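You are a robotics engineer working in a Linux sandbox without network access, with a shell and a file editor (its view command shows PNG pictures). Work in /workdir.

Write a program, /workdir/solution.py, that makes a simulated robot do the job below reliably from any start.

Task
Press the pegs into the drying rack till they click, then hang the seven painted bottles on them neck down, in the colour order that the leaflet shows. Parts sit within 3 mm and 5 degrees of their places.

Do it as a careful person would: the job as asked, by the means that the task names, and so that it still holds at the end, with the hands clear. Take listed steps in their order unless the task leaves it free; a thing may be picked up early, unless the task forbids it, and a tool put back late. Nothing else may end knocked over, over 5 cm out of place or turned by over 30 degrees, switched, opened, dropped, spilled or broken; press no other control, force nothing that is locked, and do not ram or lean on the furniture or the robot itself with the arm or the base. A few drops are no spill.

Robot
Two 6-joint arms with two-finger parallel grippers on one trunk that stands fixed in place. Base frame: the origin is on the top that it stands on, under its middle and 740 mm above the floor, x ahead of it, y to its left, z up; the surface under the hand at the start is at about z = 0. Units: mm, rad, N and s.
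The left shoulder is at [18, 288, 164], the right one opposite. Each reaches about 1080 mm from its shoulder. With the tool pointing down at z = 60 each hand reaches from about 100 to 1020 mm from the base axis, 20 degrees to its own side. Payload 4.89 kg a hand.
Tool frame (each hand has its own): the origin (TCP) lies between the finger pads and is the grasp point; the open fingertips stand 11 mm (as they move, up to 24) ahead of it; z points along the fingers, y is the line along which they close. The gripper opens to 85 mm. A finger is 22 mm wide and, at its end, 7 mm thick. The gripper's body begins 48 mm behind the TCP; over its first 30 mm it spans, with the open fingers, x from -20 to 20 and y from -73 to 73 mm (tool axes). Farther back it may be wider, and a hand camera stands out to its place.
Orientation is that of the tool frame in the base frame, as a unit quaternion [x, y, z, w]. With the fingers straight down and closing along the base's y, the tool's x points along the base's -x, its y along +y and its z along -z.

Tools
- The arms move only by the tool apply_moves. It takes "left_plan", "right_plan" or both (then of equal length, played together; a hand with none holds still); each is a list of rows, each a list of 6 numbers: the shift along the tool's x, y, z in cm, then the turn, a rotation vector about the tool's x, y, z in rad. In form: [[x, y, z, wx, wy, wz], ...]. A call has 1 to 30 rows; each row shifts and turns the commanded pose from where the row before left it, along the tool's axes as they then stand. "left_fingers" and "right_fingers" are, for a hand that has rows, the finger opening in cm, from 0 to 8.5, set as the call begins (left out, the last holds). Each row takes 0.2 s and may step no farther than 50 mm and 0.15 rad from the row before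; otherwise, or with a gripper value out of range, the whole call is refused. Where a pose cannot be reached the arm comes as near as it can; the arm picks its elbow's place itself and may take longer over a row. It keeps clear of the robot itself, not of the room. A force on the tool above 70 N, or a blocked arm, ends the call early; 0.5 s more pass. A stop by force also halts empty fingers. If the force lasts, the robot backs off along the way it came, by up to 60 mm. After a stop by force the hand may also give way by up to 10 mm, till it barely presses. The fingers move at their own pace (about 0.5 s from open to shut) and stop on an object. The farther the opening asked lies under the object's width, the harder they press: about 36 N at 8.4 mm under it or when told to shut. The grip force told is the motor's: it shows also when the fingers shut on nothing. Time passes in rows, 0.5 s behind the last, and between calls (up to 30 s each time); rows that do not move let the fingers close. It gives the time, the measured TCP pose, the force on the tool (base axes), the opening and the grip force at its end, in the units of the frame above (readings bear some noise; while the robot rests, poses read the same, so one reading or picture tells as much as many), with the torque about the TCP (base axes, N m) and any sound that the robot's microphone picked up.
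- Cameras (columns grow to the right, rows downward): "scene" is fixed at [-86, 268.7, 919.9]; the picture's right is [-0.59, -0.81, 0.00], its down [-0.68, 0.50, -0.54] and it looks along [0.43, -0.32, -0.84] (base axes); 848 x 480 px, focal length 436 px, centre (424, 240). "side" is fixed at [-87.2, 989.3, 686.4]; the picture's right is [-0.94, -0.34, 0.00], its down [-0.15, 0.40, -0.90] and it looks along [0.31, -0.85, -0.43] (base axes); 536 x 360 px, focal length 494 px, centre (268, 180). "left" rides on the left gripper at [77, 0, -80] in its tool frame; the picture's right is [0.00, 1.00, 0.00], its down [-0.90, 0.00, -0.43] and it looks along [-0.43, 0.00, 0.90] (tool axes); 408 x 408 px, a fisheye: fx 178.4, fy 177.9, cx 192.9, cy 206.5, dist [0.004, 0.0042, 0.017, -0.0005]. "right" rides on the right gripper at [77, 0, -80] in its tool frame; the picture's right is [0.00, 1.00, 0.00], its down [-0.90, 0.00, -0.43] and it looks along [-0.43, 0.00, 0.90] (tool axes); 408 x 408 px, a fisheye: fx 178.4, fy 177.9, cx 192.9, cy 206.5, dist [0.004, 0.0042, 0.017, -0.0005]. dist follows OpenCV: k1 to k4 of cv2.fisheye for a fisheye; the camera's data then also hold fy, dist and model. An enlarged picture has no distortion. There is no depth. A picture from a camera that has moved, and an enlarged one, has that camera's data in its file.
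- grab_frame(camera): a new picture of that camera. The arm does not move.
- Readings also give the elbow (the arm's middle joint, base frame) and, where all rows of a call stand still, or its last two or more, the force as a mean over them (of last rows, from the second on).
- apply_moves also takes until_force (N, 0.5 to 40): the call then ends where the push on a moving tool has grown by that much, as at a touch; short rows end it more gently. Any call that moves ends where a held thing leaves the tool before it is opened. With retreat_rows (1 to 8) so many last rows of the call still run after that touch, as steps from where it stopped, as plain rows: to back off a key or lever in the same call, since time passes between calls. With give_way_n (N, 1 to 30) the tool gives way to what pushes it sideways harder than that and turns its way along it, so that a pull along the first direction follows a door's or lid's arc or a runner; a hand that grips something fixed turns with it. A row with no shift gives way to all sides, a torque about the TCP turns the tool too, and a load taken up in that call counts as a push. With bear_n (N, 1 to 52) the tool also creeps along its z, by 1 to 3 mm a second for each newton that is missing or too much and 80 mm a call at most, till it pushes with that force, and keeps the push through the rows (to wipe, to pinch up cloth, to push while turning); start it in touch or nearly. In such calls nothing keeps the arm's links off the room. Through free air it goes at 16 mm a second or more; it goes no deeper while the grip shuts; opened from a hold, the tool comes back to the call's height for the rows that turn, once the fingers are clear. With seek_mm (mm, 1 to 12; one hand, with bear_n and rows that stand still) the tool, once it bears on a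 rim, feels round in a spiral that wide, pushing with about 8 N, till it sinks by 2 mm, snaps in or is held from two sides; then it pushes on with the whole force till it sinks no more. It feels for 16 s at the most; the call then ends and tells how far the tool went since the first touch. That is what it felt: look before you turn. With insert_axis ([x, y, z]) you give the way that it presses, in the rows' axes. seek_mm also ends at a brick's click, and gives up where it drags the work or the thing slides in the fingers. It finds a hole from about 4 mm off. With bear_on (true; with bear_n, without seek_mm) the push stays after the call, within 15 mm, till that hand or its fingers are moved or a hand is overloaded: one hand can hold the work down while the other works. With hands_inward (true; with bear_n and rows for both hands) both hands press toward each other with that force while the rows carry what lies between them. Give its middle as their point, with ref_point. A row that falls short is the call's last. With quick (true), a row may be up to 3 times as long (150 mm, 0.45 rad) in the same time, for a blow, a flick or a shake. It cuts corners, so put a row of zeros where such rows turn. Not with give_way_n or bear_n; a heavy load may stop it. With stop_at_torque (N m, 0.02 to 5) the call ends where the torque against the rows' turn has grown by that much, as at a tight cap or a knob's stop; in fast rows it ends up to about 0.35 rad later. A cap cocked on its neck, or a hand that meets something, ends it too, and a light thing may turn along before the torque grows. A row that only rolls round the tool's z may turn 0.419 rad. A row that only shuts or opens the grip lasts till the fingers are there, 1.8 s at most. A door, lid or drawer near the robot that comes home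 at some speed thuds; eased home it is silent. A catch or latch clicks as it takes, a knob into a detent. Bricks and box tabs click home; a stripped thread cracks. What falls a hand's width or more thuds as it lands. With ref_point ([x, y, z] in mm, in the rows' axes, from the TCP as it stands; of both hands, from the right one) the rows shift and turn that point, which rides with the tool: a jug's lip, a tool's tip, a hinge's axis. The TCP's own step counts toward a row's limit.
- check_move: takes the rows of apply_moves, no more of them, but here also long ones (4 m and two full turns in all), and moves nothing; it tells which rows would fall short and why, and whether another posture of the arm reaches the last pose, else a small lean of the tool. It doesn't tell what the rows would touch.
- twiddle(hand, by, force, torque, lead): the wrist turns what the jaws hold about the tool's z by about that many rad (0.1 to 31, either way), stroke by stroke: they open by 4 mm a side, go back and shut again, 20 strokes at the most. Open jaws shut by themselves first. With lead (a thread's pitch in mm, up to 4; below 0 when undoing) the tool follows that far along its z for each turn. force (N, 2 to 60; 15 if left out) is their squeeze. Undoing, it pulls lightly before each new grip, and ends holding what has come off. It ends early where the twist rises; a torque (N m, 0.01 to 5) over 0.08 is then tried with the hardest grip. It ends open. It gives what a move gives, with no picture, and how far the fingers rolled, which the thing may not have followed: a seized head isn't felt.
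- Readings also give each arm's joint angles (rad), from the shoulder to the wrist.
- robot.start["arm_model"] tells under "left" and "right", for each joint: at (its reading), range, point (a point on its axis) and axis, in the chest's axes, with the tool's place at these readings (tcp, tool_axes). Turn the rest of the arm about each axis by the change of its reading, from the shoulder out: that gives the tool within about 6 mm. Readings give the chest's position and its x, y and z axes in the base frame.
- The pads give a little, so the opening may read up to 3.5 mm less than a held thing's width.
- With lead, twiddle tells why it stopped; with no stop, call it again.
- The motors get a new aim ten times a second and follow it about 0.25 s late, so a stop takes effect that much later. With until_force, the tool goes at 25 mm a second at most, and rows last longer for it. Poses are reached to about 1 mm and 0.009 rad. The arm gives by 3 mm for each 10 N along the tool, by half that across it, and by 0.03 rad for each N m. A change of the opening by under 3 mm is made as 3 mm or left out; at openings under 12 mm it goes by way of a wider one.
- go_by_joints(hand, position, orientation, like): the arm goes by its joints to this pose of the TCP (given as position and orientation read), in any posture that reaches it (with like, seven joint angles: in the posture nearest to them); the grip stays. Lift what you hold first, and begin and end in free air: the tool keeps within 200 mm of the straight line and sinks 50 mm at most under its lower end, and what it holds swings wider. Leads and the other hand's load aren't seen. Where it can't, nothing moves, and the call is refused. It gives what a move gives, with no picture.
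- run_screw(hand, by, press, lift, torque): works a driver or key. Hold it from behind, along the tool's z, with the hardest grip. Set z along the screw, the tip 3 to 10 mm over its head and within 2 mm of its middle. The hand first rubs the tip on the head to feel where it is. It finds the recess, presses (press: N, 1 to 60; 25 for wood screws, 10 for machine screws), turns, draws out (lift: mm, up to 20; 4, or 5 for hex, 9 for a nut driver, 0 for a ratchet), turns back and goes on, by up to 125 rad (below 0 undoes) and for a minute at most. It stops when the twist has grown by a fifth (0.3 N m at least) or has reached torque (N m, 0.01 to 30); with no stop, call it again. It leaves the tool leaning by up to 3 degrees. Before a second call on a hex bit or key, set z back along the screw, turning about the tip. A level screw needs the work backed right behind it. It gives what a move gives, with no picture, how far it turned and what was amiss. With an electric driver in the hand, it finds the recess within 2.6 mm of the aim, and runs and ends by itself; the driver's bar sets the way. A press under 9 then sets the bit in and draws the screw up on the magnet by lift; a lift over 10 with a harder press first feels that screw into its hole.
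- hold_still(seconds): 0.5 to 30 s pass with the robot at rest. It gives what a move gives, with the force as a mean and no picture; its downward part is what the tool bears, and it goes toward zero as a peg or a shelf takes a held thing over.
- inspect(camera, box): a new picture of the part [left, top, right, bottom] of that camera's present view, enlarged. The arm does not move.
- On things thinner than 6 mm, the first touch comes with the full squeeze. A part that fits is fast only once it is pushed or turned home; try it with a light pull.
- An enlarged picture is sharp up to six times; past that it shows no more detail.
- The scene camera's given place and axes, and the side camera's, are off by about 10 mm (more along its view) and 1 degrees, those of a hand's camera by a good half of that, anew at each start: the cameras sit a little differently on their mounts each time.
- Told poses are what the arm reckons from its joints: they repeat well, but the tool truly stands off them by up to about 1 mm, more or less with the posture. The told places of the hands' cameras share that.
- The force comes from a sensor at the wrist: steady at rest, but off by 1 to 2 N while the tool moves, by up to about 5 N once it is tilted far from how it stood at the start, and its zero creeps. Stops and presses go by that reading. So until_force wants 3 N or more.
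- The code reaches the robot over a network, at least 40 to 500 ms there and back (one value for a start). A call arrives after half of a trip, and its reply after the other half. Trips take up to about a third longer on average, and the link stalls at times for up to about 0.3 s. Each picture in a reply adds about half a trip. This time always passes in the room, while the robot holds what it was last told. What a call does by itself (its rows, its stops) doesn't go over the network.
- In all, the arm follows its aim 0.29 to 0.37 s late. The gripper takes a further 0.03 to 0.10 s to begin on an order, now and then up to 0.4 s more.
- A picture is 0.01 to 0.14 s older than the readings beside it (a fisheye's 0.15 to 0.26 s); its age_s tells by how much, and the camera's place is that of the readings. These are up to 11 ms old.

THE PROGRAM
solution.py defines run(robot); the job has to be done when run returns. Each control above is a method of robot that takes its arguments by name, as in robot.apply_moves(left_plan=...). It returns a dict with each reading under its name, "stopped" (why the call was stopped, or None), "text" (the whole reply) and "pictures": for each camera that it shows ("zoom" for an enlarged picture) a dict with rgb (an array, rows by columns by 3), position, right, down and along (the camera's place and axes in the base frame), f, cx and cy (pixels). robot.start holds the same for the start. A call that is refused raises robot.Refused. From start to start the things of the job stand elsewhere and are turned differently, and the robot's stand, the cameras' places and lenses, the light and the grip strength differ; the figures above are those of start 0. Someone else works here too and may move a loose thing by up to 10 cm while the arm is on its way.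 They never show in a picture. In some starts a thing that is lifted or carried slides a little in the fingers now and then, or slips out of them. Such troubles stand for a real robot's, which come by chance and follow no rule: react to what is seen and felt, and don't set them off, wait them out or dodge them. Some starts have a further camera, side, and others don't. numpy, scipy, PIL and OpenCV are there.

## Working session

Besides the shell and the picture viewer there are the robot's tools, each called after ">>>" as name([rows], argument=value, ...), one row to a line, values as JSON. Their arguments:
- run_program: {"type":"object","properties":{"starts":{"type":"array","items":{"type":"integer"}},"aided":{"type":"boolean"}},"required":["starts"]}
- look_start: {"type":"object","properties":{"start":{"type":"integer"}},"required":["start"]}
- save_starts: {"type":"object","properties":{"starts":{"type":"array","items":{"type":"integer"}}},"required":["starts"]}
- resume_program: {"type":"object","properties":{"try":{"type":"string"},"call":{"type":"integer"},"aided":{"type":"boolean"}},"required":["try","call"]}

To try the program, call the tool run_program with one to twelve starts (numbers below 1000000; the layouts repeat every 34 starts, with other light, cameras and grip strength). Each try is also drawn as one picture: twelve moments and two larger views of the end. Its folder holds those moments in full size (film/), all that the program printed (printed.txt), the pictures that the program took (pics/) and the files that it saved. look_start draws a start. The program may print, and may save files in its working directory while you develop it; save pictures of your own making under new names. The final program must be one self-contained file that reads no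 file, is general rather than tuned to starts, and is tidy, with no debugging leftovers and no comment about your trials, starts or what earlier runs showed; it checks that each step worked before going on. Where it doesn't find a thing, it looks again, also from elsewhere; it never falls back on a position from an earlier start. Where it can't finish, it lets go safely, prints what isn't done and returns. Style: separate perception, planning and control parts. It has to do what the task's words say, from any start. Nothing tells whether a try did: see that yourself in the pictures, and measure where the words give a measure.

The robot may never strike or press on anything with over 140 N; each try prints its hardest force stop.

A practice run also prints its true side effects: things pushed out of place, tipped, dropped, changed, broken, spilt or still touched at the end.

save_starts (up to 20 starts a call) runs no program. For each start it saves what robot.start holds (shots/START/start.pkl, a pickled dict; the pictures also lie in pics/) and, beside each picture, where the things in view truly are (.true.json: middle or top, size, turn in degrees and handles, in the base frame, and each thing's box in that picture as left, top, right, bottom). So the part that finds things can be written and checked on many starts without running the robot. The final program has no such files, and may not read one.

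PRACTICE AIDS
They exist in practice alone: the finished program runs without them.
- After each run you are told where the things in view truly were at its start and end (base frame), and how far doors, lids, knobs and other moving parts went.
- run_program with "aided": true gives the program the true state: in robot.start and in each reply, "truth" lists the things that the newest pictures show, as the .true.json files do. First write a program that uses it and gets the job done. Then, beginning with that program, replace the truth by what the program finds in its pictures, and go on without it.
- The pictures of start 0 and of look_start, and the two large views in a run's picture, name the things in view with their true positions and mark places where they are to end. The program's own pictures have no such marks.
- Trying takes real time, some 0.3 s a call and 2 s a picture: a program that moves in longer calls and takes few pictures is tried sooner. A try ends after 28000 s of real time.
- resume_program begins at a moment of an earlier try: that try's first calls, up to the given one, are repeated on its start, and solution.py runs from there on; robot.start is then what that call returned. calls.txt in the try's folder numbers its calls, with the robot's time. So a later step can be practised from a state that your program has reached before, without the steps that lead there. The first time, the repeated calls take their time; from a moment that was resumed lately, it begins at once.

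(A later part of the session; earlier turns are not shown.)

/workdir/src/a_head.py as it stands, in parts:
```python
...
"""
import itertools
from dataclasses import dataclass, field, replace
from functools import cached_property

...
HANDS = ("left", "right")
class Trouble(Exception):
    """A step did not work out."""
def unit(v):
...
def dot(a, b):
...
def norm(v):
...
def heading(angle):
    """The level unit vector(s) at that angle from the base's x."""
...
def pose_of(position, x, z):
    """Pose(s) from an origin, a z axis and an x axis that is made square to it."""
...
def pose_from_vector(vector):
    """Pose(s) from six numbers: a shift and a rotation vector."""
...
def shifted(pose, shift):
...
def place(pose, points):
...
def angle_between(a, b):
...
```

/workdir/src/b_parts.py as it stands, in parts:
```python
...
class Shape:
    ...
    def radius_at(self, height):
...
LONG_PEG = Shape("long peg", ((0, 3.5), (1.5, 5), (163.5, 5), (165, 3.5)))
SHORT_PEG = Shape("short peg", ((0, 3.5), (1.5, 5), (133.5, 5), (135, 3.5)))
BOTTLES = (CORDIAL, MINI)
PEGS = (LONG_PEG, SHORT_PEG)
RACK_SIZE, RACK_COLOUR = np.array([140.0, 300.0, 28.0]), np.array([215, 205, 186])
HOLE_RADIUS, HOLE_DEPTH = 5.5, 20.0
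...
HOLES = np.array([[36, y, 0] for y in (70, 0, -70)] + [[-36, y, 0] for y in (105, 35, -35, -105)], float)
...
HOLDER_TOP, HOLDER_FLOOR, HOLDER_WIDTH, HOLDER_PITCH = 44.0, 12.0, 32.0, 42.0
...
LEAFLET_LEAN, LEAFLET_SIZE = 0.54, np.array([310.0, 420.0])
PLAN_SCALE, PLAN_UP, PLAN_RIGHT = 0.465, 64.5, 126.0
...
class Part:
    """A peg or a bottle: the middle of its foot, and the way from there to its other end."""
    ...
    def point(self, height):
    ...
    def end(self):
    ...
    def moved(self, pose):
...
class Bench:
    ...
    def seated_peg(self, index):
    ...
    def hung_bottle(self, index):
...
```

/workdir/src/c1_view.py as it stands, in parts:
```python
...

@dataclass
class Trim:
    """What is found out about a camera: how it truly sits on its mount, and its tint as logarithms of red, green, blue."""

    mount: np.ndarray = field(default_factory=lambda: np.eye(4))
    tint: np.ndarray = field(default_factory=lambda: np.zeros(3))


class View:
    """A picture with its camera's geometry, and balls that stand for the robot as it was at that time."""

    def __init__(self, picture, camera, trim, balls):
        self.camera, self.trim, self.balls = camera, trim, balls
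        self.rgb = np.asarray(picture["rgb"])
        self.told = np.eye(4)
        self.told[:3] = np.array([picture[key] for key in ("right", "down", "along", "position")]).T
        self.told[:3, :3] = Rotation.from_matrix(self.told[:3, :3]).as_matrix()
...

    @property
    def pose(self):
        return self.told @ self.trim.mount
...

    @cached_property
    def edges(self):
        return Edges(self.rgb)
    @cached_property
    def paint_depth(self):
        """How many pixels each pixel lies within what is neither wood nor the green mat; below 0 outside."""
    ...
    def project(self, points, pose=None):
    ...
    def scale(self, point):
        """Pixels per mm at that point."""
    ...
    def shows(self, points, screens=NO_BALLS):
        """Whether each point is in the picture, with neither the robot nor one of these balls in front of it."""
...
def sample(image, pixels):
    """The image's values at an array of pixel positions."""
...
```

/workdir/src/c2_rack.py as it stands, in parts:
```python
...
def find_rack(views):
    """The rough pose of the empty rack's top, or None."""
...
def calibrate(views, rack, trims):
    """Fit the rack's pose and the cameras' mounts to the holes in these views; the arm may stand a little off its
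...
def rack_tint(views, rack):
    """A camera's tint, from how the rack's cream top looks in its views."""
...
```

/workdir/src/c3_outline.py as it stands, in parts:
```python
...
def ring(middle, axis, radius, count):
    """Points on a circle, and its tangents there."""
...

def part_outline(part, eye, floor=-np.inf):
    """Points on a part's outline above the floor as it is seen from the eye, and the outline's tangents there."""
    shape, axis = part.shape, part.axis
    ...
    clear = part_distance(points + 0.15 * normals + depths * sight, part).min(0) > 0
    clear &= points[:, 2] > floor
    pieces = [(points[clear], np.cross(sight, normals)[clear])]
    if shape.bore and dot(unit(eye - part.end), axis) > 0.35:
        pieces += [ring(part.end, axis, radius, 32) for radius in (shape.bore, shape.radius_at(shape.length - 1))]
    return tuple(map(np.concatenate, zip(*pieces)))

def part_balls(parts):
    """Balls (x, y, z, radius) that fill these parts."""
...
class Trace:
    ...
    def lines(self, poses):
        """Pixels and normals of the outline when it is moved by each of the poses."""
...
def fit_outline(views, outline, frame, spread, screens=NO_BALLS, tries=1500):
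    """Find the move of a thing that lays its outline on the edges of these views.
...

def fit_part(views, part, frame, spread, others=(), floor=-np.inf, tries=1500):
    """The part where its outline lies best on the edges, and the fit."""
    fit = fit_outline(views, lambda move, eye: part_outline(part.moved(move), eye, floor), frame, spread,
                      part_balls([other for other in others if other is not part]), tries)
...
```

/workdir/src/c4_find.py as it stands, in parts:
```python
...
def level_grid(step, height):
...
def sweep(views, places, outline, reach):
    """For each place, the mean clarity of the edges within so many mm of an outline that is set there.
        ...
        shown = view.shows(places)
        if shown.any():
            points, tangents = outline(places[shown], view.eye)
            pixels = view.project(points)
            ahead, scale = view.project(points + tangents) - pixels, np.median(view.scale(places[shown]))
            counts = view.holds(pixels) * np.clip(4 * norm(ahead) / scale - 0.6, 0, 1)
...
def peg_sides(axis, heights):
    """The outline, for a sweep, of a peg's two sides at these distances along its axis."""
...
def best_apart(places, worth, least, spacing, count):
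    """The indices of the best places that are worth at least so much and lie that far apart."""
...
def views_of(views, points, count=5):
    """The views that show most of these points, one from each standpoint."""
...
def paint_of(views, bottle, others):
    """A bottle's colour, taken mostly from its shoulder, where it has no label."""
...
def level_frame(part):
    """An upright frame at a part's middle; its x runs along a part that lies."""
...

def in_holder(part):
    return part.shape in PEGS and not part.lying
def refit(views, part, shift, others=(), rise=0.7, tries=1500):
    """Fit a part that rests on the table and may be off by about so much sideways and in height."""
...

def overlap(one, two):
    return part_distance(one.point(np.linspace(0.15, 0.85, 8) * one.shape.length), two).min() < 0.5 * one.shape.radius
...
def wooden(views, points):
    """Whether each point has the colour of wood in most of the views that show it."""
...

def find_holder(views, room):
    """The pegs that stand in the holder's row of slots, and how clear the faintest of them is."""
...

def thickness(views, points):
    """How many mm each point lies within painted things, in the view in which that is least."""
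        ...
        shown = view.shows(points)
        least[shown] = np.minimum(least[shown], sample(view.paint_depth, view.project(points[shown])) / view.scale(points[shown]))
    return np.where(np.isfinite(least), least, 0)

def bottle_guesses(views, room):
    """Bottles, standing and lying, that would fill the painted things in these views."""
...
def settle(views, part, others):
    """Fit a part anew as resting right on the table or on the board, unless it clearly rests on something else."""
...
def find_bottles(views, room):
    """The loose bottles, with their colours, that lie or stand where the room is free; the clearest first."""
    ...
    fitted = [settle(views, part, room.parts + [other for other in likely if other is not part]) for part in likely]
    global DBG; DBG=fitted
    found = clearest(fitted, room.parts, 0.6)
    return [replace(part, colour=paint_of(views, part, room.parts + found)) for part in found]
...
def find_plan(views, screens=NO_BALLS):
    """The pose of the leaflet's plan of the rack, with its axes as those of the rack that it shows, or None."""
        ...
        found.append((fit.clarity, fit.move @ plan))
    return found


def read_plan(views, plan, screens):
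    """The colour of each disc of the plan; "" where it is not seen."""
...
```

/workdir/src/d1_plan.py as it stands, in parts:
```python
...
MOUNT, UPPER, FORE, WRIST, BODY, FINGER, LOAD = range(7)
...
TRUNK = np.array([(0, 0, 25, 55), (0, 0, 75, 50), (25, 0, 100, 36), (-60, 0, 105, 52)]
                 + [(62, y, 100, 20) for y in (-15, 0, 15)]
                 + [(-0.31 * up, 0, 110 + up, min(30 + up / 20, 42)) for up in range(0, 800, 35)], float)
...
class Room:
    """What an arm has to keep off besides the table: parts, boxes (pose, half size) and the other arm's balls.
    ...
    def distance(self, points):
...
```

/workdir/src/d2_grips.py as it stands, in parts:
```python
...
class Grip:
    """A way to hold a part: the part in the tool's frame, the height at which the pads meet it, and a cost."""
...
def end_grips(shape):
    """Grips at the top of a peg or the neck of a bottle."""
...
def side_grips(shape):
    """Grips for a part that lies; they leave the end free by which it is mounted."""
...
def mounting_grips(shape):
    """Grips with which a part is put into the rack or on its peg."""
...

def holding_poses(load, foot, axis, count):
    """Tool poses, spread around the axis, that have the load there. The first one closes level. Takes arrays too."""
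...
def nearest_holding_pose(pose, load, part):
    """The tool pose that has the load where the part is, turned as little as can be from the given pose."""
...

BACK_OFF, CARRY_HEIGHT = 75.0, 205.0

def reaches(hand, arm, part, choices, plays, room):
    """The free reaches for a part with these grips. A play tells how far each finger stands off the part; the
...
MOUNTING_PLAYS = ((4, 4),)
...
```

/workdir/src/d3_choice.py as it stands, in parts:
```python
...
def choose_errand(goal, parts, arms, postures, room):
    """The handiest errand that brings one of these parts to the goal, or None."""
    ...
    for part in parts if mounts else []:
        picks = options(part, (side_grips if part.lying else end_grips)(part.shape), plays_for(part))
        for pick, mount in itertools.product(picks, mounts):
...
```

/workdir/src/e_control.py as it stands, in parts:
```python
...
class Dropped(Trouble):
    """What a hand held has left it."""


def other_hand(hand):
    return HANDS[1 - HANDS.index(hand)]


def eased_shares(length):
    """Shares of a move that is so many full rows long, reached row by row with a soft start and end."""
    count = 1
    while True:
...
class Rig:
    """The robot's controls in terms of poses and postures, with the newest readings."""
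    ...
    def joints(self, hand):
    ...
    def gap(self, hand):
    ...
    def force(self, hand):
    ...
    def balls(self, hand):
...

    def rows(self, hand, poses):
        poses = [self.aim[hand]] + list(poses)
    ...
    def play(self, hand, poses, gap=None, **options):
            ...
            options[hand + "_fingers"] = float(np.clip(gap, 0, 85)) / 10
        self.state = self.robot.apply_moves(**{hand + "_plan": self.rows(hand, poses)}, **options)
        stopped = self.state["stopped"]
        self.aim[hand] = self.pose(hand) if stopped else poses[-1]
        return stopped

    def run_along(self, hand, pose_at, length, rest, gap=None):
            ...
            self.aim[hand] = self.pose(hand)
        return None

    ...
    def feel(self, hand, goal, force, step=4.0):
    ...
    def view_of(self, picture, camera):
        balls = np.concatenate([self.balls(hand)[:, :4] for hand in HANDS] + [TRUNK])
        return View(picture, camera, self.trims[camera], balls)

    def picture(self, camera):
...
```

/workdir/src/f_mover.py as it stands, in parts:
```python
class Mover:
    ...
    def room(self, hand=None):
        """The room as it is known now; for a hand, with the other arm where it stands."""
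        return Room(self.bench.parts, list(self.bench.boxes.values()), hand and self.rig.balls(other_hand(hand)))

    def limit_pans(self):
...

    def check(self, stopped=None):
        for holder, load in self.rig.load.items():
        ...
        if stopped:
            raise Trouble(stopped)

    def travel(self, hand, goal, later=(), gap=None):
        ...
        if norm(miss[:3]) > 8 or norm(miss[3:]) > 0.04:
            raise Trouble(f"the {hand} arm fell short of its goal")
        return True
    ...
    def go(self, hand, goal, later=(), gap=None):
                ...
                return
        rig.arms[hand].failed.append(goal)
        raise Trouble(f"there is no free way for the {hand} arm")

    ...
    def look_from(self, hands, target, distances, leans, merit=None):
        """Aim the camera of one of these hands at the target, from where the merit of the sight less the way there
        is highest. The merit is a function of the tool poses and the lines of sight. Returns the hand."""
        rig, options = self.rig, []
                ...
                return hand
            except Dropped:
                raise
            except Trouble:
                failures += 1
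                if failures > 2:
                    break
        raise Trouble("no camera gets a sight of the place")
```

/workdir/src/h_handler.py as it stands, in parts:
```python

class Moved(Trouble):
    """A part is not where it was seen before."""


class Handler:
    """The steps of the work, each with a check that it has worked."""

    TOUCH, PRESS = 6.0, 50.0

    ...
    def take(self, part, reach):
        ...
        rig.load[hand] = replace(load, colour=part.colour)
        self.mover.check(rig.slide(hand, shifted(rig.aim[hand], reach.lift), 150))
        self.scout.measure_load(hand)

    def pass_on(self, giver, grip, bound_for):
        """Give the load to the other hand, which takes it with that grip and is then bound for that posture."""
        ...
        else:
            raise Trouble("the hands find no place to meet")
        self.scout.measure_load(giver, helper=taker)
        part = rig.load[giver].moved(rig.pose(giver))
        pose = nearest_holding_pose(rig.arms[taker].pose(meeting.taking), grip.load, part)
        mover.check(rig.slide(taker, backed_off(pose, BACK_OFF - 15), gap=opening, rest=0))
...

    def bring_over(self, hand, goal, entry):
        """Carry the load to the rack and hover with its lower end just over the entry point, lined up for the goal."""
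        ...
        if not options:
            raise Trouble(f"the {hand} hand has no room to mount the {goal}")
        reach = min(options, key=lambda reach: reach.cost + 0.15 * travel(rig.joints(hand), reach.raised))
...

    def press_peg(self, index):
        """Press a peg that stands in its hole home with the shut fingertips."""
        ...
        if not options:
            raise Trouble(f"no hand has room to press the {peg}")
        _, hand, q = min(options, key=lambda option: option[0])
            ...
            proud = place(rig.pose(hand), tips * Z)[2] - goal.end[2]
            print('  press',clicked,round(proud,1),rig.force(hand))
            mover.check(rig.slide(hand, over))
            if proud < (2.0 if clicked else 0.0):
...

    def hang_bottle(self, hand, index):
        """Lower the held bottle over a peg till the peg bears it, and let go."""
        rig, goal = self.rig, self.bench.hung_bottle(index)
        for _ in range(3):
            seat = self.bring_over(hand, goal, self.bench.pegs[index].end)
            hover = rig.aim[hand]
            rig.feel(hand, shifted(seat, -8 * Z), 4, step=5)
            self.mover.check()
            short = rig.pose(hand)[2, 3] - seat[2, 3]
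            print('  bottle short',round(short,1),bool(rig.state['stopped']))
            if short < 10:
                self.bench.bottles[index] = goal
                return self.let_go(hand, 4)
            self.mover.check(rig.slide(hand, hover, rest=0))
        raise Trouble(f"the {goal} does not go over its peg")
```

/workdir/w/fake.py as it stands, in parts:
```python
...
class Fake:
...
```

View /workdir/w/a.png

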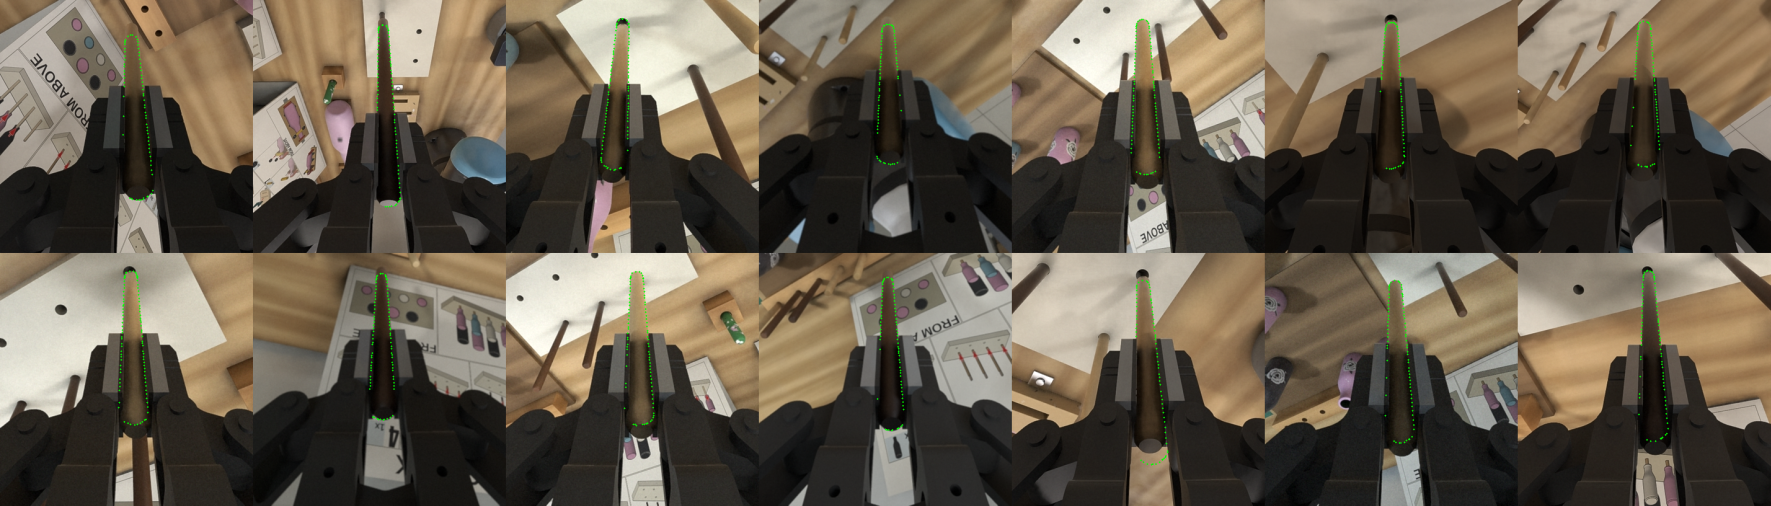

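```bash
cd /workdir; python - <<'E'
def sub(path,*pairs):
    s=open(path).read()
    for a,b in pairs:
        assert a in s,(path,a)
        s=s.replace(a,b)
    open(path,'w').write(s)
sub('src/a_head.py',('import itertools\n','import itertools\nfrom collections import Counter\n'))
sub('src/c1_view.py',('''    @cached_property
    def paint_depth''','''    def paint_depth'''))
sub('src/c3_outline.py',('''def part_outline(part, eye, floor=-np.inf):
    """Points on a part's outline above the floor as it is seen from the eye, and the outline's tangents there."""''','''def part_outline(part, eye, exposed=None):
    """Points on a part's outline as it is seen from the eye, and the outline's tangents there. The function exposed
    tells which points stand free of what holds the part."""'''),
('''    clear &= points[:, 2] > floor
''','''    if exposed:
        clear &= exposed(points)
'''),
('''    if shape.bore and dot(unit(eye - part.end), axis) > 0.35:
        pieces += [ring(part.end, axis, radius, 32) for radius in (shape.bore, shape.radius_at(shape.length - 1))]
''','''    if dot(unit(eye - part.end), axis) > 0.35:
        pieces += [ring(part.end, axis, radius, 32) for radius in (shape.bore, shape.radius_at(shape.length - 1)) if radius]
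'''),
('others=(), floor=-np.inf, tries','others=(), exposed=None, tries'),('eye, floor), frame','eye, exposed), frame'))
s=open('src/c4_find.py').read()
a=s.index('def in_holder'); b=s.index('def overlap')
s=s[:a]+'''def refit(views, part, shift, others=(), rise=0.7, lean=0.004, tries=1500):
    """Fit a resting part that may be off by about so much sideways, in height and, if it stands, in lean."""
    turns = [0, rise / 100, shift / 45] if part.lying else [lean, lean, 0]
    floor = HOLDER_TOP if part.shape in PEGS and not part.lying else -np.inf
    return fit_part(views_of(views, part.point(np.linspace(0.3, 1, 5) * part.shape.length)), part, level_frame(part),
                    [shift, shift, rise, *turns], others, lambda points: points[:, 2] > floor, tries)


def fit_load(views, part, tool):
    """Fit a held part: as it is thought to lie in the fingers, or, if that is clearly better, as slid or swung in them."""
    pads, best = place(tool, 6 * Z), None

    def exposed(points):
        return norm(points - pads) > (21 if part.shape in PEGS else 0)

    for shift, slide, swing, tries in ((1.2, 0.8, 0.012, 500), (3, 4, 0.06, 1500), (8, 8, 0.35, 4000)):
        seen, fit = fit_part(views, part, tool, [shift, 0.6, slide, 0.006, swing, 0.006], (), exposed, tries)
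        if best is None or fit.clarity > best[1].clarity + 0.07:
            best = seen, fit
        if best[1].clarity > 0.78:
            break
    return best


'''+s[b:]
a=s.index('def find_holder'); b=s.index('def thickness')
s=s[:a]+'''def peg_clarity(views, feet, heights, reach=1.5):
    """How clear the sides of upright pegs with these feet are, at these heights above the feet."""
    return sweep(views, feet + heights.mean() * Z, peg_sides(Z, heights - heights.mean()), reach)


def find_holder(views, room):
    """The floors of the holder's row of slots, found by the pegs that stand in them, or None."""
    step, heights = 2.0, np.arange(43, 133, 12)
    grid = level_grid(step, HOLDER_FLOOR)
    likely, worth = (room.distance(grid + 88 * Z) > 12) & wooden(views, grid + 88 * Z), np.zeros(grid.shape[:2], np.float32)
    worth[likely] = peg_clarity(views, grid[likely], heights, 1.2)
    places, slots = grid.reshape(-1, 3), np.arange(len(HOLES)) * HOLDER_PITCH
    peaks = places[best_apart(places, worth.ravel(), 0.2, 14, 25)]
    if not len(peaks):
        return None
    ways = heading(np.arange(0, np.pi, 0.008))[:, None, None]
    rows = (peaks[:, None, None, None] + (slots - slots[:, None])[..., None] * ways).reshape(-1, len(slots), 3)
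    row = rows[np.argmax(sample(worth, (rows - grid[0, 0])[..., [1, 0]] / step).mean(1))]
    moves = pose_from_vector(np.random.default_rng(0).normal(size=(400, 6)) * [1.2, 1.2, 0, 0, 0, 0.008])
    rows = np.array([row.mean(0) + place(move, row - row.mean(0)) for move in moves])
    return rows[np.argsort(peg_clarity(views, rows, heights, 0.5).mean(1))[-15:]].mean(0)


def standing_pegs(views, feet):
    """The pegs that are seen to stand on these feet, the clearest first."""
    lower, upper = peg_clarity(views, feet, np.arange(43, 133, 12)), peg_clarity(views, feet, np.arange(142, 163, 2))
    return [Part(LONG_PEG if upper[i] > 0.48 else SHORT_PEG, feet[i], Z) for i in np.argsort(-lower) if lower[i] > 0.42]


'''+s[b:]
s=s.replace('view.paint_depth,','view.paint_depth(),').replace("    global DBG; DBG=fitted\n","")
s=s.replace('''        least[shown] = np.minimum(least[shown], sample(view.paint_depth(), view.project(points[shown])) / view.scale(points[shown]))
''','''        if shown.any():
            depth = sample(view.paint_depth(), view.project(points[shown])) / view.scale(points[shown])
            least[shown] = np.minimum(least[shown], depth)
''')
s=s.replace('''    return found


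def read_plan''','''    clarity, plan = max(found, key=lambda pair: pair[0], default=(0, None))
    return plan if clarity > 0.55 else None


def read_plan''')
open('src/c4_find.py','w').write(s)

sub('src/d2_grips.py',('BACK_OFF, CARRY_HEIGHT = 75.0, 205.0','BACK_OFF, CARRY_HEIGHT = 75.0, 220.0'),
('''def holding_poses(''','''def picking_grips(part):
    if part.lying:
        return side_grips(part.shape)
    return end_grips(part.shape) if part.axis[2] > 0 else mounting_grips(part.shape)


def holding_poses('''))
sub('src/d3_choice.py',('(side_grips if part.lying else end_grips)(part.shape)','picking_grips(part)'))
sub('src/e_control.py',('''    """What a hand held has left it."""
''','''    """What a hand held has left it."""


class Blocked(Trouble):
    """An arm finds no way to where it is wanted."""


class Moved(Trouble):
    """Something is not where it was seen before."""
'''),
('''        self.state = self.robot.apply_moves(**{hand + "_plan": self.rows(hand, poses)}, **options)
''','''        try:
            self.state = self.robot.apply_moves(**{hand + "_plan": self.rows(hand, poses)}, **options)
        except self.robot.Refused as refusal:
            raise Blocked(f"a move was refused: {refusal}") from None
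'''),
('''        balls = np.concatenate([self.balls(hand)[:, :4] for hand in HANDS] + [TRUNK])
        return View(picture, camera, self.trims[camera], balls)''','''        balls = np.concatenate([self.balls(hand) for hand in HANDS])
        return View(picture, camera, self.trims[camera], np.r_[balls[balls[:, 4] != LOAD, :4], TRUNK])'''),
('''    def rows(self''','''    def held(self, hand):
        """The hand's load where it is in the room."""
        return self.load[hand].moved(self.pose(hand))

    def rows(self'''))
sub('src/f_mover.py',('            raise Trouble(stopped)','            raise Moved(f"a move was stopped: {stopped}")'),
('''            raise Trouble(f"the {hand} arm fell short''','''            rig.arms[hand].failed.append(goal)
            raise Blocked(f"the {hand} arm fell short'''),('raise Trouble(f"there is no free','raise Blocked(f"there is no free'),
('Returns the hand."""','Returns the hand, or None."""'),
('''            except Dropped:
                raise
            except Trouble:
''','''            except Blocked:
'''),('''        raise Trouble("no camera gets a sight of the place")''','''        return None'''),
('''    def check(self''','''    def guard_shoulders(self):
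        """While it is not known where the parts are, keep the shoulders from swinging any farther over the table."""
        for hand, arm in self.rig.arms.items():
            arm.pans = (max(min(self.rig.joints(hand)[0], 0) - 0.02, arm.pans[0]), arm.pans[1])

    def check(self'''))
E
cat > src/g_scout.py <<'E'


class Scout:
    """Takes the cameras about, and keeps the bench true to what they see."""

    SPOTS = (("left", 130), ("left", 400), ("right", -130), ("right", -400), ("right", -660), ("left", -130))
    SHIFTS = ((0, 0, 0), (-80, 130, 0), (50, -110, 0))

    def __init__(self, rig, mover, bench):
        self.rig, self.mover, self.bench = rig, mover, bench

    def overview(self, shift):
        """Pictures of the whole table from above, each part of it from two or three standpoints."""
        views = []
        for hand, y in self.SPOTS:
            spot = np.array([330.0, y, 0]) + shift
            if self.mover.look_from([hand], spot, (460, 540), (0, 0.25, 0.5, 0.75), lambda poses, lines: -4000 * lines[:, 2]):
                views += [self.rig.close_up(hand, spot + [dx, dy, 0], 165) for dx in (-130, 130) for dy in (-115, 115)]
        return views

    def overviews(self, first=None):
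        """Yields the given overview, and then fresh ones from other standpoints for as long as they are asked for."""
        yield first or self.overview(self.SHIFTS[0])
        yield from map(self.overview, self.SHIFTS[1:])

    def look_around(self, hands, points, border, count, distances, leans, earlier=()):
        """Pictures of these points from standpoints as unlike each other, and the earlier views', as can be."""
        middle, views = np.mean(points, 0), []

        def novelty(poses, lines):
            known = [*earlier, *views]
            turned = np.min([angle_between(poses[:, :3, 1], view.pose[:3, 0]) for view in known] or [0], 0)
            apart = np.min([angle_between(lines, middle - view.eye) for view in known] or [0], 0)
            return 900 * np.minimum(turned, 1.5) + 1500 * np.minimum(apart, 0.6)

        for _ in range(count):
            hand = self.mover.look_from(hands, middle, distances, leans, novelty)
            if hand:
                views.append(self.rig.close_up(hand, points, border))
        return views

    def free_room(self, parts=()):
        """The room that loose parts cannot be in: the fixtures, the robot's feet, and these parts."""
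        feet = [(pose_of(arm.base * [1, 1, 0], X, Z), np.array([60, 60, 200])) for arm in self.rig.arms.values()]
        return Room([*parts, *self.bench.pegs.values(), *self.bench.bottles.values()], [*self.bench.fixtures().values(), *feet])

    def survey(self):
        """Find the rack, the holder and the leaflet, trim the cameras, and find the loose parts."""
        bench, mover, views = self.bench, self.mover, []
        mover.guard_shoulders()
        for hand in HANDS:
            mover.unfold(hand)
        for fresh in self.overviews():
            views += fresh
            bench.rack = find_rack(views) if views else None
            if bench.rack is not None:
                break
        else:
            raise Trouble("the rack is not found")
        bench.loose = [guess for guess in bottle_guesses(fresh, self.free_room()) if not guess.lying]
        mover.limit_pans()
        self.trim_cameras(views)
        for views in self.overviews(fresh):
            slots = find_holder(views, self.free_room())
            pegs = [] if slots is None else standing_pegs(views, slots)
            plan = find_plan(views, part_balls(pegs))
            if plan is not None and len(pegs) >= len(HOLES) - 1:
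                break
        else:
            raise Trouble("the leaflet or the pegs' holder is not found")
        bench.slots, bench.plan = slots, plan
        bench.loose += pegs
        self.read_leaflet(views)
        self.search(views)

    def trim_cameras(self, overview):
        """Find each hand camera's true mount and its tint, and the rack's exact pose, from pictures of its holes."""
        bench, views = self.bench, {hand: [] for hand in HANDS}
        overview = [view for view in overview if view.shows(place(bench.rack, HOLES)).sum() >= 3]
        wanting = dict.fromkeys(HANDS, 5)
        for _ in range(3):
            for hand, count in wanting.items():
                views[hand] += self.look_around([hand], place(bench.rack, HOLES), 22, count, (250, 320, 390), (0, 0.4, 0.7), views[hand])
            bench.rack, agreeing = calibrate(views["left"] + views["right"] + overview, bench.rack, self.rig.trims)
            wanting = {hand: 2 for hand in HANDS if agreeing[hand] < 4 or not views[hand]}
            if not wanting:
                break
        else:
            raise Trouble("a camera gets too few good sights of the rack")
        for hand in HANDS:
            self.rig.trims[hand].tint = rack_tint(views[hand], bench.rack)

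    def read_leaflet(self, views=()):
        """Read the colour order; where these views do not show it all, from near by."""
        bench = self.bench
        for _ in range(3):
            bench.order = read_plan(views, bench.plan, part_balls(bench.parts))
            if all(bench.order):
                return
            views = self.look_around(HANDS, place(bench.plan, PLAN_SCALE * HOLES), 130, 2, (330, 400), (0.4, 0.65), views)
            plan = find_plan(views, part_balls(bench.parts))
            bench.plan = bench.plan if plan is None else plan
        raise Trouble("the leaflet's colour order cannot be read")

    def search(self, views=None):
        """Find the loose parts afresh, looking again from elsewhere while some are missing."""
        bench, bottles = self.bench, []
        if views is None:
            self.mover.guard_shoulders()
        for views in self.overviews(views):
            pegs = self.loose_pegs(views)
            fresh = [self.second_look(views, bottle) for bottle in find_bottles(views, self.free_room(pegs))]
            bottles = fresh + [old for old in bottles if not any(overlap(old, new) for new in fresh) and not is_gone(views, old)]
            wanted = Counter(shape for shape, _ in bench.wanted().elements())
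            bench.loose = [part for shape, count in wanted.items()
                           for part in [part for part in pegs + bottles if part.shape is shape][:count]]
            if not bench.missing():
                break
            if len(bench.loose) == wanted.total():
                self.read_leaflet()
                if not bench.missing():
                    break
        self.mover.limit_pans()

    def loose_pegs(self, views):
        bench = self.bench
        wanted = Counter(shape for shape, _ in bench.wanted().elements() if shape in PEGS)
        pegs = standing_pegs(views, bench.slots) if wanted else []
        return pegs

    def second_look(self, views, part):
        """A part that only one standpoint shows is looked at from another, to tell how high it rests."""
        points = part.point(np.linspace(0, part.shape.length, 5))
        views = views_of(views, points)
        if sum(view.shows(points).mean() for view in views) > 1.7:
            return part
        views += self.look_around(HANDS, points, part.shape.radius + 20, 1, (330, 420, 520), (0, 0.3, 0.6), views)
        return settle(views, part, [])[0]

    def confirm(self, hand, part):
        """Where a loose part is seen to be from close by; it and its neighbours have to be still in their places."""
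        rig, bench = self.rig, self.bench
        wide = rig.picture(hand)
        for bottle in bench.loose:
            if bottle.shape in BOTTLES and norm(bottle.middle - part.middle) < 220 and is_gone([wide], bottle, bench.parts):
                raise Moved(f"the {bottle} is no longer in its place")
        view = rig.close_up(hand, [part.foot, part.end], part.shape.radius + 15)
        seen, fit = refit([view], part, 1.5 if part.shape in PEGS else 3, bench.parts)
        if fit.clarity < 0.5:
            raise Moved(f"the {part} is not seen in its place")
        return seen

    def measure_load(self, hand, helper=None):
        """See how the load lies in the fingers, with the hand's own camera and that of a helper."""
        rig, part = self.rig, self.rig.held(hand)
        views = [rig.close_up(one, [part.foot, part.end], part.shape.radius + 15) for one in (hand, helper) if one]
        seen, fit = fit_load(views, part, rig.pose(hand))
        if fit.clarity > 0.45:
            rig.load[hand] = seen.moved(np.linalg.inv(rig.pose(hand)))

    def sight_place(self, hand, index):
        """How far a laden hand's camera sees a hole of the rack, or the peg in it, off its known place."""
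        rig, bench = self.rig, self.bench
        hole, peg, others = bench.hole(index), bench.pegs.get(index), [*bench.parts, rig.held(hand)]
        view = rig.close_up(hand, [hole, peg.end] if peg else hole, 25)
        if peg:
            fit = refit([view], peg, 1.5, others, rise=0.3, lean=0.001)[1]
        else:
            fit = fit_outline([view], lambda move, eye: ring(place(move, hole), Z, HOLE_RADIUS, 32), pose_of(hole, X, Z),
                              [2, 2, 0, 0, 0, 0], part_balls(others))
        top = peg.end if peg else hole
        return (place(fit.move, top) - top) * [1, 1, 0] * (fit.clarity > 0.55 and fit.seen > 0.45)

    def look_at_rack(self):
        """Pictures of the rack and what is on it, from three sides."""
        corners = place(self.bench.rack, np.r_[HOLES, HOLES + 150 * Z])
        return self.look_around(HANDS, corners, 35, 3, (340, 420, 500), (0.3, 0.55, 0.8))

    def hanging_at(self, views, index):
        """The bottle that these views show on that peg, with its colour, or None."""
        bench = self.bench
        others = [bottle for place_index, bottle in bench.bottles.items() if place_index != index]
        seen, fit = refit(views, bench.hung_bottle(index), 2, others, rise=1.5, lean=0.015)
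        return replace(seen, colour=paint_of(views, seen, others)) if fit.clarity > 0.5 else None
E
python - <<'E'
def sub(path,*pairs):
    s=open(path).read()
    for a,b in pairs:
        assert a in s,(path,a)
        s=s.replace(a,b)
    open(path,'w').write(s)
sub('/workdir/src/c4_find.py',('''def bottle_guesses(''','''def is_gone(views, bottle, others=()):
    """Whether these views show bare table where the bottle's body should be."""
    points = bottle.point(np.array([0.25, 0.35, 0.45]) * bottle.shape.length)
    screens = part_balls([other for other in others if other is not bottle]) + [0, 0, 0, 4]
    views = [view for view in views if view.shows(points, screens).all()]
    return bool(views) and thickness(views, points).max() < 0


def bottle_guesses('''))
s=open('/workdir/src/b_parts.py').read()
a=s.index('@dataclass\nclass Bench'); b=s.index('    @property\n    def parts')
s=s[:a]+'''@dataclass
class Bench:
    """What is known of the table: the poses of the rack's top and of the leaflet's plan, the floors of the holder's
    slots, the colour for each place of the rack, the loose parts, by place the pegs and bottles that are in the rack,
    and where a peg has clicked."""

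    rack: np.ndarray = None
    plan: np.ndarray = None
    slots: np.ndarray = None
    order: list = None
    loose: list = field(default_factory=list)
    pegs: dict = field(default_factory=dict)
    bottles: dict = field(default_factory=dict)
    clicked: set = field(default_factory=set)

'''+s[b:]+'''
    def wanted(self):
        """How many parts of each shape and colour the rack still lacks."""
        return Counter([(shape, "") for index, shape in enumerate(PEG_FOR) if index not in self.pegs]
                       + [(shape, self.order[index]) for index, shape in enumerate(BOTTLE_FOR) if index not in self.bottles])

    def missing(self):
        """Those of the wanted parts that have not been found."""
        return self.wanted() - Counter((part.shape, part.colour) for part in self.loose)

    def fixtures(self):
        """Boxes (pose, half size) around the fixed things that have been found. The leaflet's takes in the row of
        leaflets to its left, and the wall stands behind them."""
        boxes = []
        if self.rack is not None:
            boxes.append((shifted(self.rack, -RACK_SIZE[2] / 2 * Z), RACK_SIZE / 2))
        if self.slots is not None:
            along = self.slots[-1] - self.slots[0]
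            boxes.append((pose_of(self.slots.mean(0) * [1, 1, 0] + HOLDER_TOP / 2 * Z, along, Z),
                          np.array([norm(along) / 2 + 24, HOLDER_WIDTH / 2, HOLDER_TOP / 2])))
        if self.plan is not None:
            half = np.r_[LEAFLET_SIZE / 2 + [0, 600], 60]
            boxes.append((self.plan @ pose_from_vector([half[0] - PLAN_UP, PLAN_RIGHT + 600, -60, 0, 0, 0]), half))
            boxes.append((pose_of(self.plan[:3, 3] + 660 * X, X, Z), np.array([500, 3000, 3000])))
        return boxes

    def obstacles(self):
        """The fixtures; till the leaflet is found, also all the room that things on the table and the wall may take."""
        unknown = [(pose_of(x * X, X, Z), np.array([depth, 3000, height]))
                   for x, depth, height in ((510, 250, 180), (640, 150, 270), (1170, 500, 3000))]
        return self.fixtures() + (unknown if self.plan is None else [])
'''
open('/workdir/src/b_parts.py','w').write(s)
sub('/workdir/src/f_mover.py',('list(self.bench.boxes.values())','self.bench.obstacles()'))
sub('/workdir/src/g_scout.py',('*self.bench.fixtures().values()','*self.bench.fixtures()'))
sub('/workdir/src/h_handler.py',('''

class Moved(Trouble):
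    """A part is not where it was seen before."""
''',''),
('''        part = rig.load[giver].moved(rig.pose(giver))
''','''        part = rig.held(giver)
'''),('raise Trouble("the hands find','raise Blocked("the hands find'),('raise Trouble(f"the {hand} hand has no room','raise Blocked(f"the {hand} hand has no room'),('raise Trouble(f"no hand has room','raise Blocked(f"no hand has room'),
('''        self.mover.check(rig.slide(hand, shifted(rig.aim[hand], reach.lift), 150))
        self.scout.measure_load(hand)
''','''        self.mover.check(rig.slide(hand, shifted(rig.aim[hand], reach.lift), 150))
        if part.lying:
            self.scout.measure_load(hand)
'''))
s=open('/workdir/src/h_handler.py').read()
a=s.index('    def bring_over'); b=s.index('    def press_peg')
s=s[:a]+'''    def carry_to(self, hand, goal, plays):
        """Carry the load to high above the goal, in a posture from which the hand can go straight down to it."""
        rig, mover = self.rig, self.mover
        height = np.clip(-dot(rig.load[hand].foot, rig.load[hand].axis), 10, goal.shape.length - 10)
        options = reaches(hand, rig.arms[hand], goal, [Grip(rig.load[hand], height, 0)], plays, mover.room())
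        if not options:
            raise Blocked(f"the {hand} hand has no room to put the {goal} in its place")
        reach = min(options, key=lambda reach: reach.cost + 0.15 * travel(rig.joints(hand), reach.raised))
        mover.go(hand, reach.raised, [rig.arms[hand].joints(reach.pose)])

    def line_up(self, hand, index, goal, entry):
        """Bring the load to just over the entry's height, in line with its place as the hand's camera sees both.
        Returns the pose that has it at its goal."""
        rig, mover = self.rig, self.mover
        self.carry_to(hand, goal, MOUNTING_PLAYS)
        rise, off = entry - min(goal.foot[2], goal.end[2]), np.zeros(3)
        for _ in range(4):
            over = replace(goal, foot=goal.foot + off + (rise + self.SIGHTING) * Z)
            mover.check(rig.slide(hand, nearest_holding_pose(rig.aim[hand], rig.load[hand], over), rest=2))
            self.scout.measure_load(hand)
            off = self.scout.sight_place(hand, index)
            held = rig.held(hand)
            if max(norm((point - goal.foot - off)[:2]) for point in (held.foot, held.end)) < 2.5:
                break
        seat = nearest_holding_pose(rig.aim[hand], rig.load[hand], replace(goal, foot=goal.foot + off))
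        mover.check(rig.slide(hand, shifted(seat, (rise + 10) * Z), rest=0))
        return seat

    def plant_peg(self, hand, index):
        """Stick the held peg into a hole, deep enough to stand there."""
        rig, goal = self.rig, self.bench.seated_peg(index)
        seat = self.line_up(hand, index, goal, RACK_SIZE[2])
        hover = rig.aim[hand]
        rig.feel(hand, seat, 8, step=2.5)
        self.mover.check()
        short = rig.pose(hand)[2, 3] - seat[2, 3]
        if short > HOLE_DEPTH - 6:
            self.mover.check(rig.slide(hand, hover, rest=0))
            raise Trouble(f"the {goal} does not go into its hole")
        self.bench.pegs[index] = replace(goal, foot=goal.foot + short * Z)
        self.let_go(hand, 4)

'''+s[b:]
a=s.index('    def hang_bottle')
s=s[:a]+'''    def hang_bottle(self, hand, index):
        """Lower the held bottle over a peg till the peg bears it, and let go."""
        rig, goal = self.rig, self.bench.hung_bottle(index)
        seat = self.line_up(hand, index, goal, self.bench.pegs[index].end[2])
        hover = rig.aim[hand]
        rig.feel(hand, shifted(seat, -8 * Z), 4, step=5)
        self.mover.check()
        if rig.pose(hand)[2, 3] - seat[2, 3] > 10:
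            self.mover.check(rig.slide(hand, hover, rest=0))
            raise Trouble(f"the {goal} does not go over its peg")
        self.bench.bottles[index] = goal
        self.let_go(hand, 4)

    def set_down(self, hand):
        """Put the load on a clear spot of the table, as it hangs in the hand, and let go."""
        rig, mover, load = self.rig, self.mover, self.rig.load[hand]
        spots = level_grid(40, 0.0).reshape(-1, 3)
        spots = spots[(spots[:, 0] > 150) & (spots[:, 0] < 400) & (spots[:, 1] < self.bench.rack[1, 3])]
        spots = spots[replace(mover.room(), floor=-100).distance(spots + 20 * Z) > 75]
        axes = heading(np.arange(4) * np.pi / 2) if load.lying else [-np.sign(load.axis[2]) * Z]
        for spot, axis in itertools.product(sorted(spots, key=lambda spot: norm(spot - rig.held(hand).middle))[:30], axes):
            height = load.shape.radius if load.lying else load.shape.length / 2
            goal = replace(load, foot=spot + height * Z - load.shape.length / 2 * axis, axis=axis)
            try:
                self.carry_to(hand, goal, MOUNTING_PLAYS)
            except Blocked:
                continue
            seat = nearest_holding_pose(rig.aim[hand], load, goal)
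            mover.check(rig.slide(hand, shifted(seat, 60 * Z), rest=0))
            rig.feel(hand, shifted(seat, -8 * Z), 4)
            mover.check()
            self.bench.loose.append(rig.held(hand))
            return self.let_go(hand, 6)
        raise Blocked(f"there is no clear spot for the {load}")
'''
s=s.replace("TOUCH, PRESS = 6.0, 50.0","TOUCH, PRESS, SIGHTING = 6.0, 50.0, 46.0").replace("            print('  press',clicked,round(proud,1),rig.force(hand))\n","")
open('/workdir/src/h_handler.py','w').write(s)
E
cat > src/j_job.py <<'E'


# ======================================================================================
# The job
# ======================================================================================

class Job:
    """Does the steps in the leaflet's order, and gets over what goes wrong on the way."""

    MOST_SETBACKS, TRIES = 14, 4

    def __init__(self, robot):
        self.rig, self.bench = Rig(robot), Bench()
        self.mover = Mover(self.rig, self.bench)
        self.scout = Scout(self.rig, self.mover, self.bench)
        self.handler = Handler(self.rig, self.mover, self.scout, self.bench)
        self.stale, self.doubtful, self.rehung = False, set(), Counter()

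    def holders(self):
        return [hand for hand in HANDS if self.rig.load[hand] is not None]

    def goals(self):
        """By place, what is to go into the rack next: first all pegs, the long ones ahead, then the bottles."""
        bench, places = self.bench, range(len(HOLES))
        return ({index: bench.seated_peg(index) for index in places if index not in bench.pegs}
                or {index: bench.hung_bottle(index) for index in places if index not in bench.bottles})

    def next_errand(self):
        rig, bench = self.rig, self.bench
        for index, goal in self.goals().items():
            parts = [part for part in bench.loose if (part.shape, part.colour) == (goal.shape, goal.colour)]
            errand = choose_errand(goal, parts, rig.arms, {hand: rig.joints(hand) for hand in HANDS}, self.mover.room())
            if errand:
                return index, errand
        for arm in rig.arms.values():
            arm.failed.clear()
        raise Moved("no part that is wanted next is in reach")

    def deliver(self, index, errand):
        """Get the held part into its place; if that keeps failing, set it down."""
        handler, mount = self.handler, errand.mount
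        for _ in range(self.TRIES):
            try:
                if self.rig.load[mount.hand] is None:
                    handler.pass_on(errand.pick.hand, mount.grip, mount.raised)
                return (handler.plant_peg if errand.part.shape in PEGS else handler.hang_bottle)(mount.hand, index)
            except Trouble as trouble:
                if not self.holders():
                    self.doubtful.add(index)
                    raise
                print(f"Trying again: {trouble}.")
        raise Trouble(f"the {errand.part} does not get to its place")

    def take_stock(self):
        """After a mishap: see whether a part has ended up in its place, and find the loose ones afresh."""
        bench = self.bench
        self.clear_hands()
        views = self.scout.look_at_rack() if self.doubtful else []
        for index in self.doubtful:
            if index not in bench.pegs:
                for peg in standing_pegs(views, bench.seated_peg(index).foot[None]):
                    bench.pegs[index] = replace(peg, shape=PEG_FOR[index], foot=peg.foot + 6 * Z)
            elif index in bench.clicked and index not in bench.bottles and self.scout.hanging_at(views, index):
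                bench.bottles[index] = bench.hung_bottle(index)
        self.doubtful.clear()
        self.scout.search()
        self.stale = False

    def check_bottles(self):
        """Tell whether every bottle is seen to hang right. One that does not is to be hung anew."""
        bench, views = self.bench, self.scout.look_at_rack()
        if not views:
            raise Blocked("no camera gets a sight of the rack")
        hanging = {index: self.scout.hanging_at(views, index) for index in bench.bottles}
        for index, seen in hanging.items():
            goal = bench.hung_bottle(index)
            if seen is None:
                del bench.bottles[index]
                self.stale = True
                self.doubtful.add(index)
            elif self.rehung[index] < 2 and (norm((seen.middle - goal.middle)[:2]) > 2.6 or angle_between(seen.axis, goal.axis) > 0.07):
                self.rehung[index] += 1
                bench.loose.append(replace(seen, colour=bench.bottles.pop(index).colour))
        return len(bench.bottles) == len(HOLES)

    def advance(self):
        """Do the next step. Tells whether the job is done."""
        bench = self.bench
        for hand in self.holders():
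            self.handler.set_down(hand)
        if self.stale:
            self.take_stock()
        self.mover.limit_pans()
        for index in bench.pegs.keys() - bench.clicked:
            self.handler.press_peg(index)
        if not self.goals():
            return self.check_bottles()
        index, errand = self.next_errand()
        self.handler.take(errand.part, errand.pick)
        self.mover.limit_pans()
        self.deliver(index, errand)
        return False

    def work(self):
        self.scout.survey()
        for _ in range(self.MOST_SETBACKS):
            try:
                while not self.advance():
                    pass
                return
            except Trouble as trouble:
                print(f"Setback: {trouble}.")
                self.stale |= isinstance(trouble, (Dropped, Moved))
        raise Trouble("there were too many setbacks")

    def clear_hands(self):
        for hand in HANDS:
            self.mover.rise(hand, 330)

    def wind_up(self):
        """Set down what is still held, take the hands away, and tell what is not done."""
        try:
            for hand in self.holders():
                self.handler.set_down(hand)
            self.clear_hands()
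        except Trouble as trouble:
            print(f"The hands are not clear: {trouble}.")
        undone = [f"the {shape.name} for place {index + 1} is not pressed home"
                  for index, shape in enumerate(PEG_FOR) if index not in self.bench.clicked]
        undone += [f"the {shape.name} for place {index + 1} is not hung"
                   for index, shape in enumerate(BOTTLE_FOR) if index not in self.bench.bottles]
        print("Not done: " + "; ".join(undone) + "." if undone else "All pegs are pressed home and all bottles hang.")


def run(robot):
    job = Job(robot)
    try:
        job.work()
    except Trouble as trouble:
        print(f"Stopping: {trouble}.")
    job.wind_up()
E
cat > w/dev.py <<'E'


# ---- development logging ----
import pickle,contextlib,traceback,sys,time
_run=run
def run(robot):
    LOG=[]; J=[]; np.set_printoptions(suppress=True,precision=1,linewidth=250)
    def T(): return round(J[0].rig.state['time'])
    ji=Job.__init__
    def init(s,r): ji(s,r); J.append(s)
    Job.__init__=init
    vo=Rig.view_of
    def view_of(s,pic,cam):
        v=vo(s,pic,cam); f=sys._getframe(); names=[]
        while f: names.append(f.f_code.co_name); f=f.f_back
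        tag=[n for n in names if n in('overview','trim_cameras','read_leaflet','second_look','confirm','measure_load','sight_place','look_at_rack')]
        tag={'overview':'tile','trim_cameras':'cal','measure_load':'load'}.get(tag[0],tag[0]) if tag else ''
        LOG.append(dict(tag=tag,camera=cam,rgb=v.rgb,told=v.told,focal=v.focal,centre=v.centre,dist=v.dist,balls=v.balls.astype(np.float32),tcp=s.pose(cam),tcps={h:s.pose(h) for h in HANDS},time=s.state['time'],gap=s.gap(cam),
            held={h:(p.shape.name,p.foot,p.axis) for h in HANDS if s.load[h] is not None for p in [s.held(h)]},
            parts=[(p.shape.name,p.foot,p.axis,p.colour) for p in J[0].bench.parts],truth=s.last_truth))
        return v
    Rig.view_of=view_of; Rig.last_truth=None
    class R:
        def __getattr__(s,k):
            f=getattr(robot,k)
            if k not in('inspect','grab_frame'): return f
            def g(**a):
                r=f(**a); Rig.last_truth=r.get('truth'); return r
            return g
    def near(p):
        ts=[t for t in Rig.last_truth or [] if t['name']==p.shape.name]
        if not ts: return ''
        t=min(ts,key=lambda t:norm(t['centre']-p.middle)); return f" err {p.middle-t['centre']} tilt {np.degrees(angle_between(p.axis,Z)):.1f}/{t['tilt']}"
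    def wrap(owner,name,say):
        f=owner[name] if isinstance(owner,dict) else getattr(owner,name)
        def g(*a,**k):
            r=f(*a,**k); m=say(r,*a,**k)
            if m: print(T(),name,m)
            return r
        owner.__setitem__(name,g) if isinstance(owner,dict) else setattr(owner,name,g)
    G=globals(); last={}
    wrap(G,'refit',lambda r,*a,**k:last.update(fit=r[1]))
    wrap(G,'fit_outline',lambda r,*a,**k:last.update(out=r))
    cs=lambda f:f'c{f.clarity:.2f}/{f.seen:.1f}'
    wrap(G,'calibrate',lambda r,*a:f'{r[0][:3,3]} {np.degrees(np.arctan2(r[0][1,0],r[0][0,0])):.2f} {r[1]}')
    wrap(G,'fit_load',lambda r,V,p,t:f'{len(V)} {cs(r[1])} foot {(r[0].foot-p.foot)@t[:3,:3]} end {(r[0].end-p.end)@t[:3,:3]}'+near(r[0]))
    wrap(Scout,'search',lambda r,s,*a:f'{s.bench.order} missing {[(k[0].name,k[1]) for k in s.bench.missing()]} '+str([(str(p),p.middle.round().tolist(),'L'*int(p.lying)) for p in s.bench.loose if p.shape in BOTTLES or p.lying]))
    wrap(Scout,'confirm',lambda r,s,h,p:f'{cs(last["fit"])} {r.middle-p.middle}'+near(r))
    wrap(Scout,'sight_place',lambda r,s,h,i:f'{cs(last["out"])} {r@s.rig.pose(h)[:3,:3]}')
    wrap(Scout,'hanging_at',lambda r,s,V,i:f'{i} {cs(last["fit"])} '+(f'{r} {r.middle-s.bench.hung_bottle(i).middle}'+near(r) if r else 'none'))
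    wrap(Job,'next_errand',lambda r,s:f'==== {r[0]} {r[1].part} {r[1].part.middle.round()} {r[1].pick.hand} {r[1].pick.grip.height:.0f} {r[1].pick.grip.load.axis} > {r[1].mount.hand} {r[1].mount.grip.load.axis}')
    wrap(Rig,'feel',lambda r,s,h,g,f,**k:f'short {(g[:3,3]-s.pose(h)[:3,3])@g[:3,:3]} F {s.force(h)}' if r else '')
    wrap(Rig,'press',lambda r,s,h,*a:f'{r} z {s.pose(h)[2,3]-24:.1f} F {s.force(h)}')
    with open('out.txt','w',buffering=1) as f, contextlib.redirect_stdout(f):
        try: _run(R())
        except Exception: traceback.print_exc(file=f)
        print('END',T())
    B=J[0].bench
    pickle.dump(dict(log=LOG,rack=B.rack,plan=B.plan,slots=B.slots,order=B.order,trims={h:(t.mount,t.tint) for h,t in J[0].rig.trims.items()}),open('log.pkl','wb'))
    print('\n'.join(l[:160] for l in open('out.txt').read().split('\n') if l and not l[0].isdigit())[-900:])
E
sed -i 's/$/ /;s/ $//' w/dev.py; w/mk.sh w/dev.py; python -c "import solution"; python --version; ls runs | tail -3
```

```text
Python 3.13.15
011_start61
011_start64
011_start67
```

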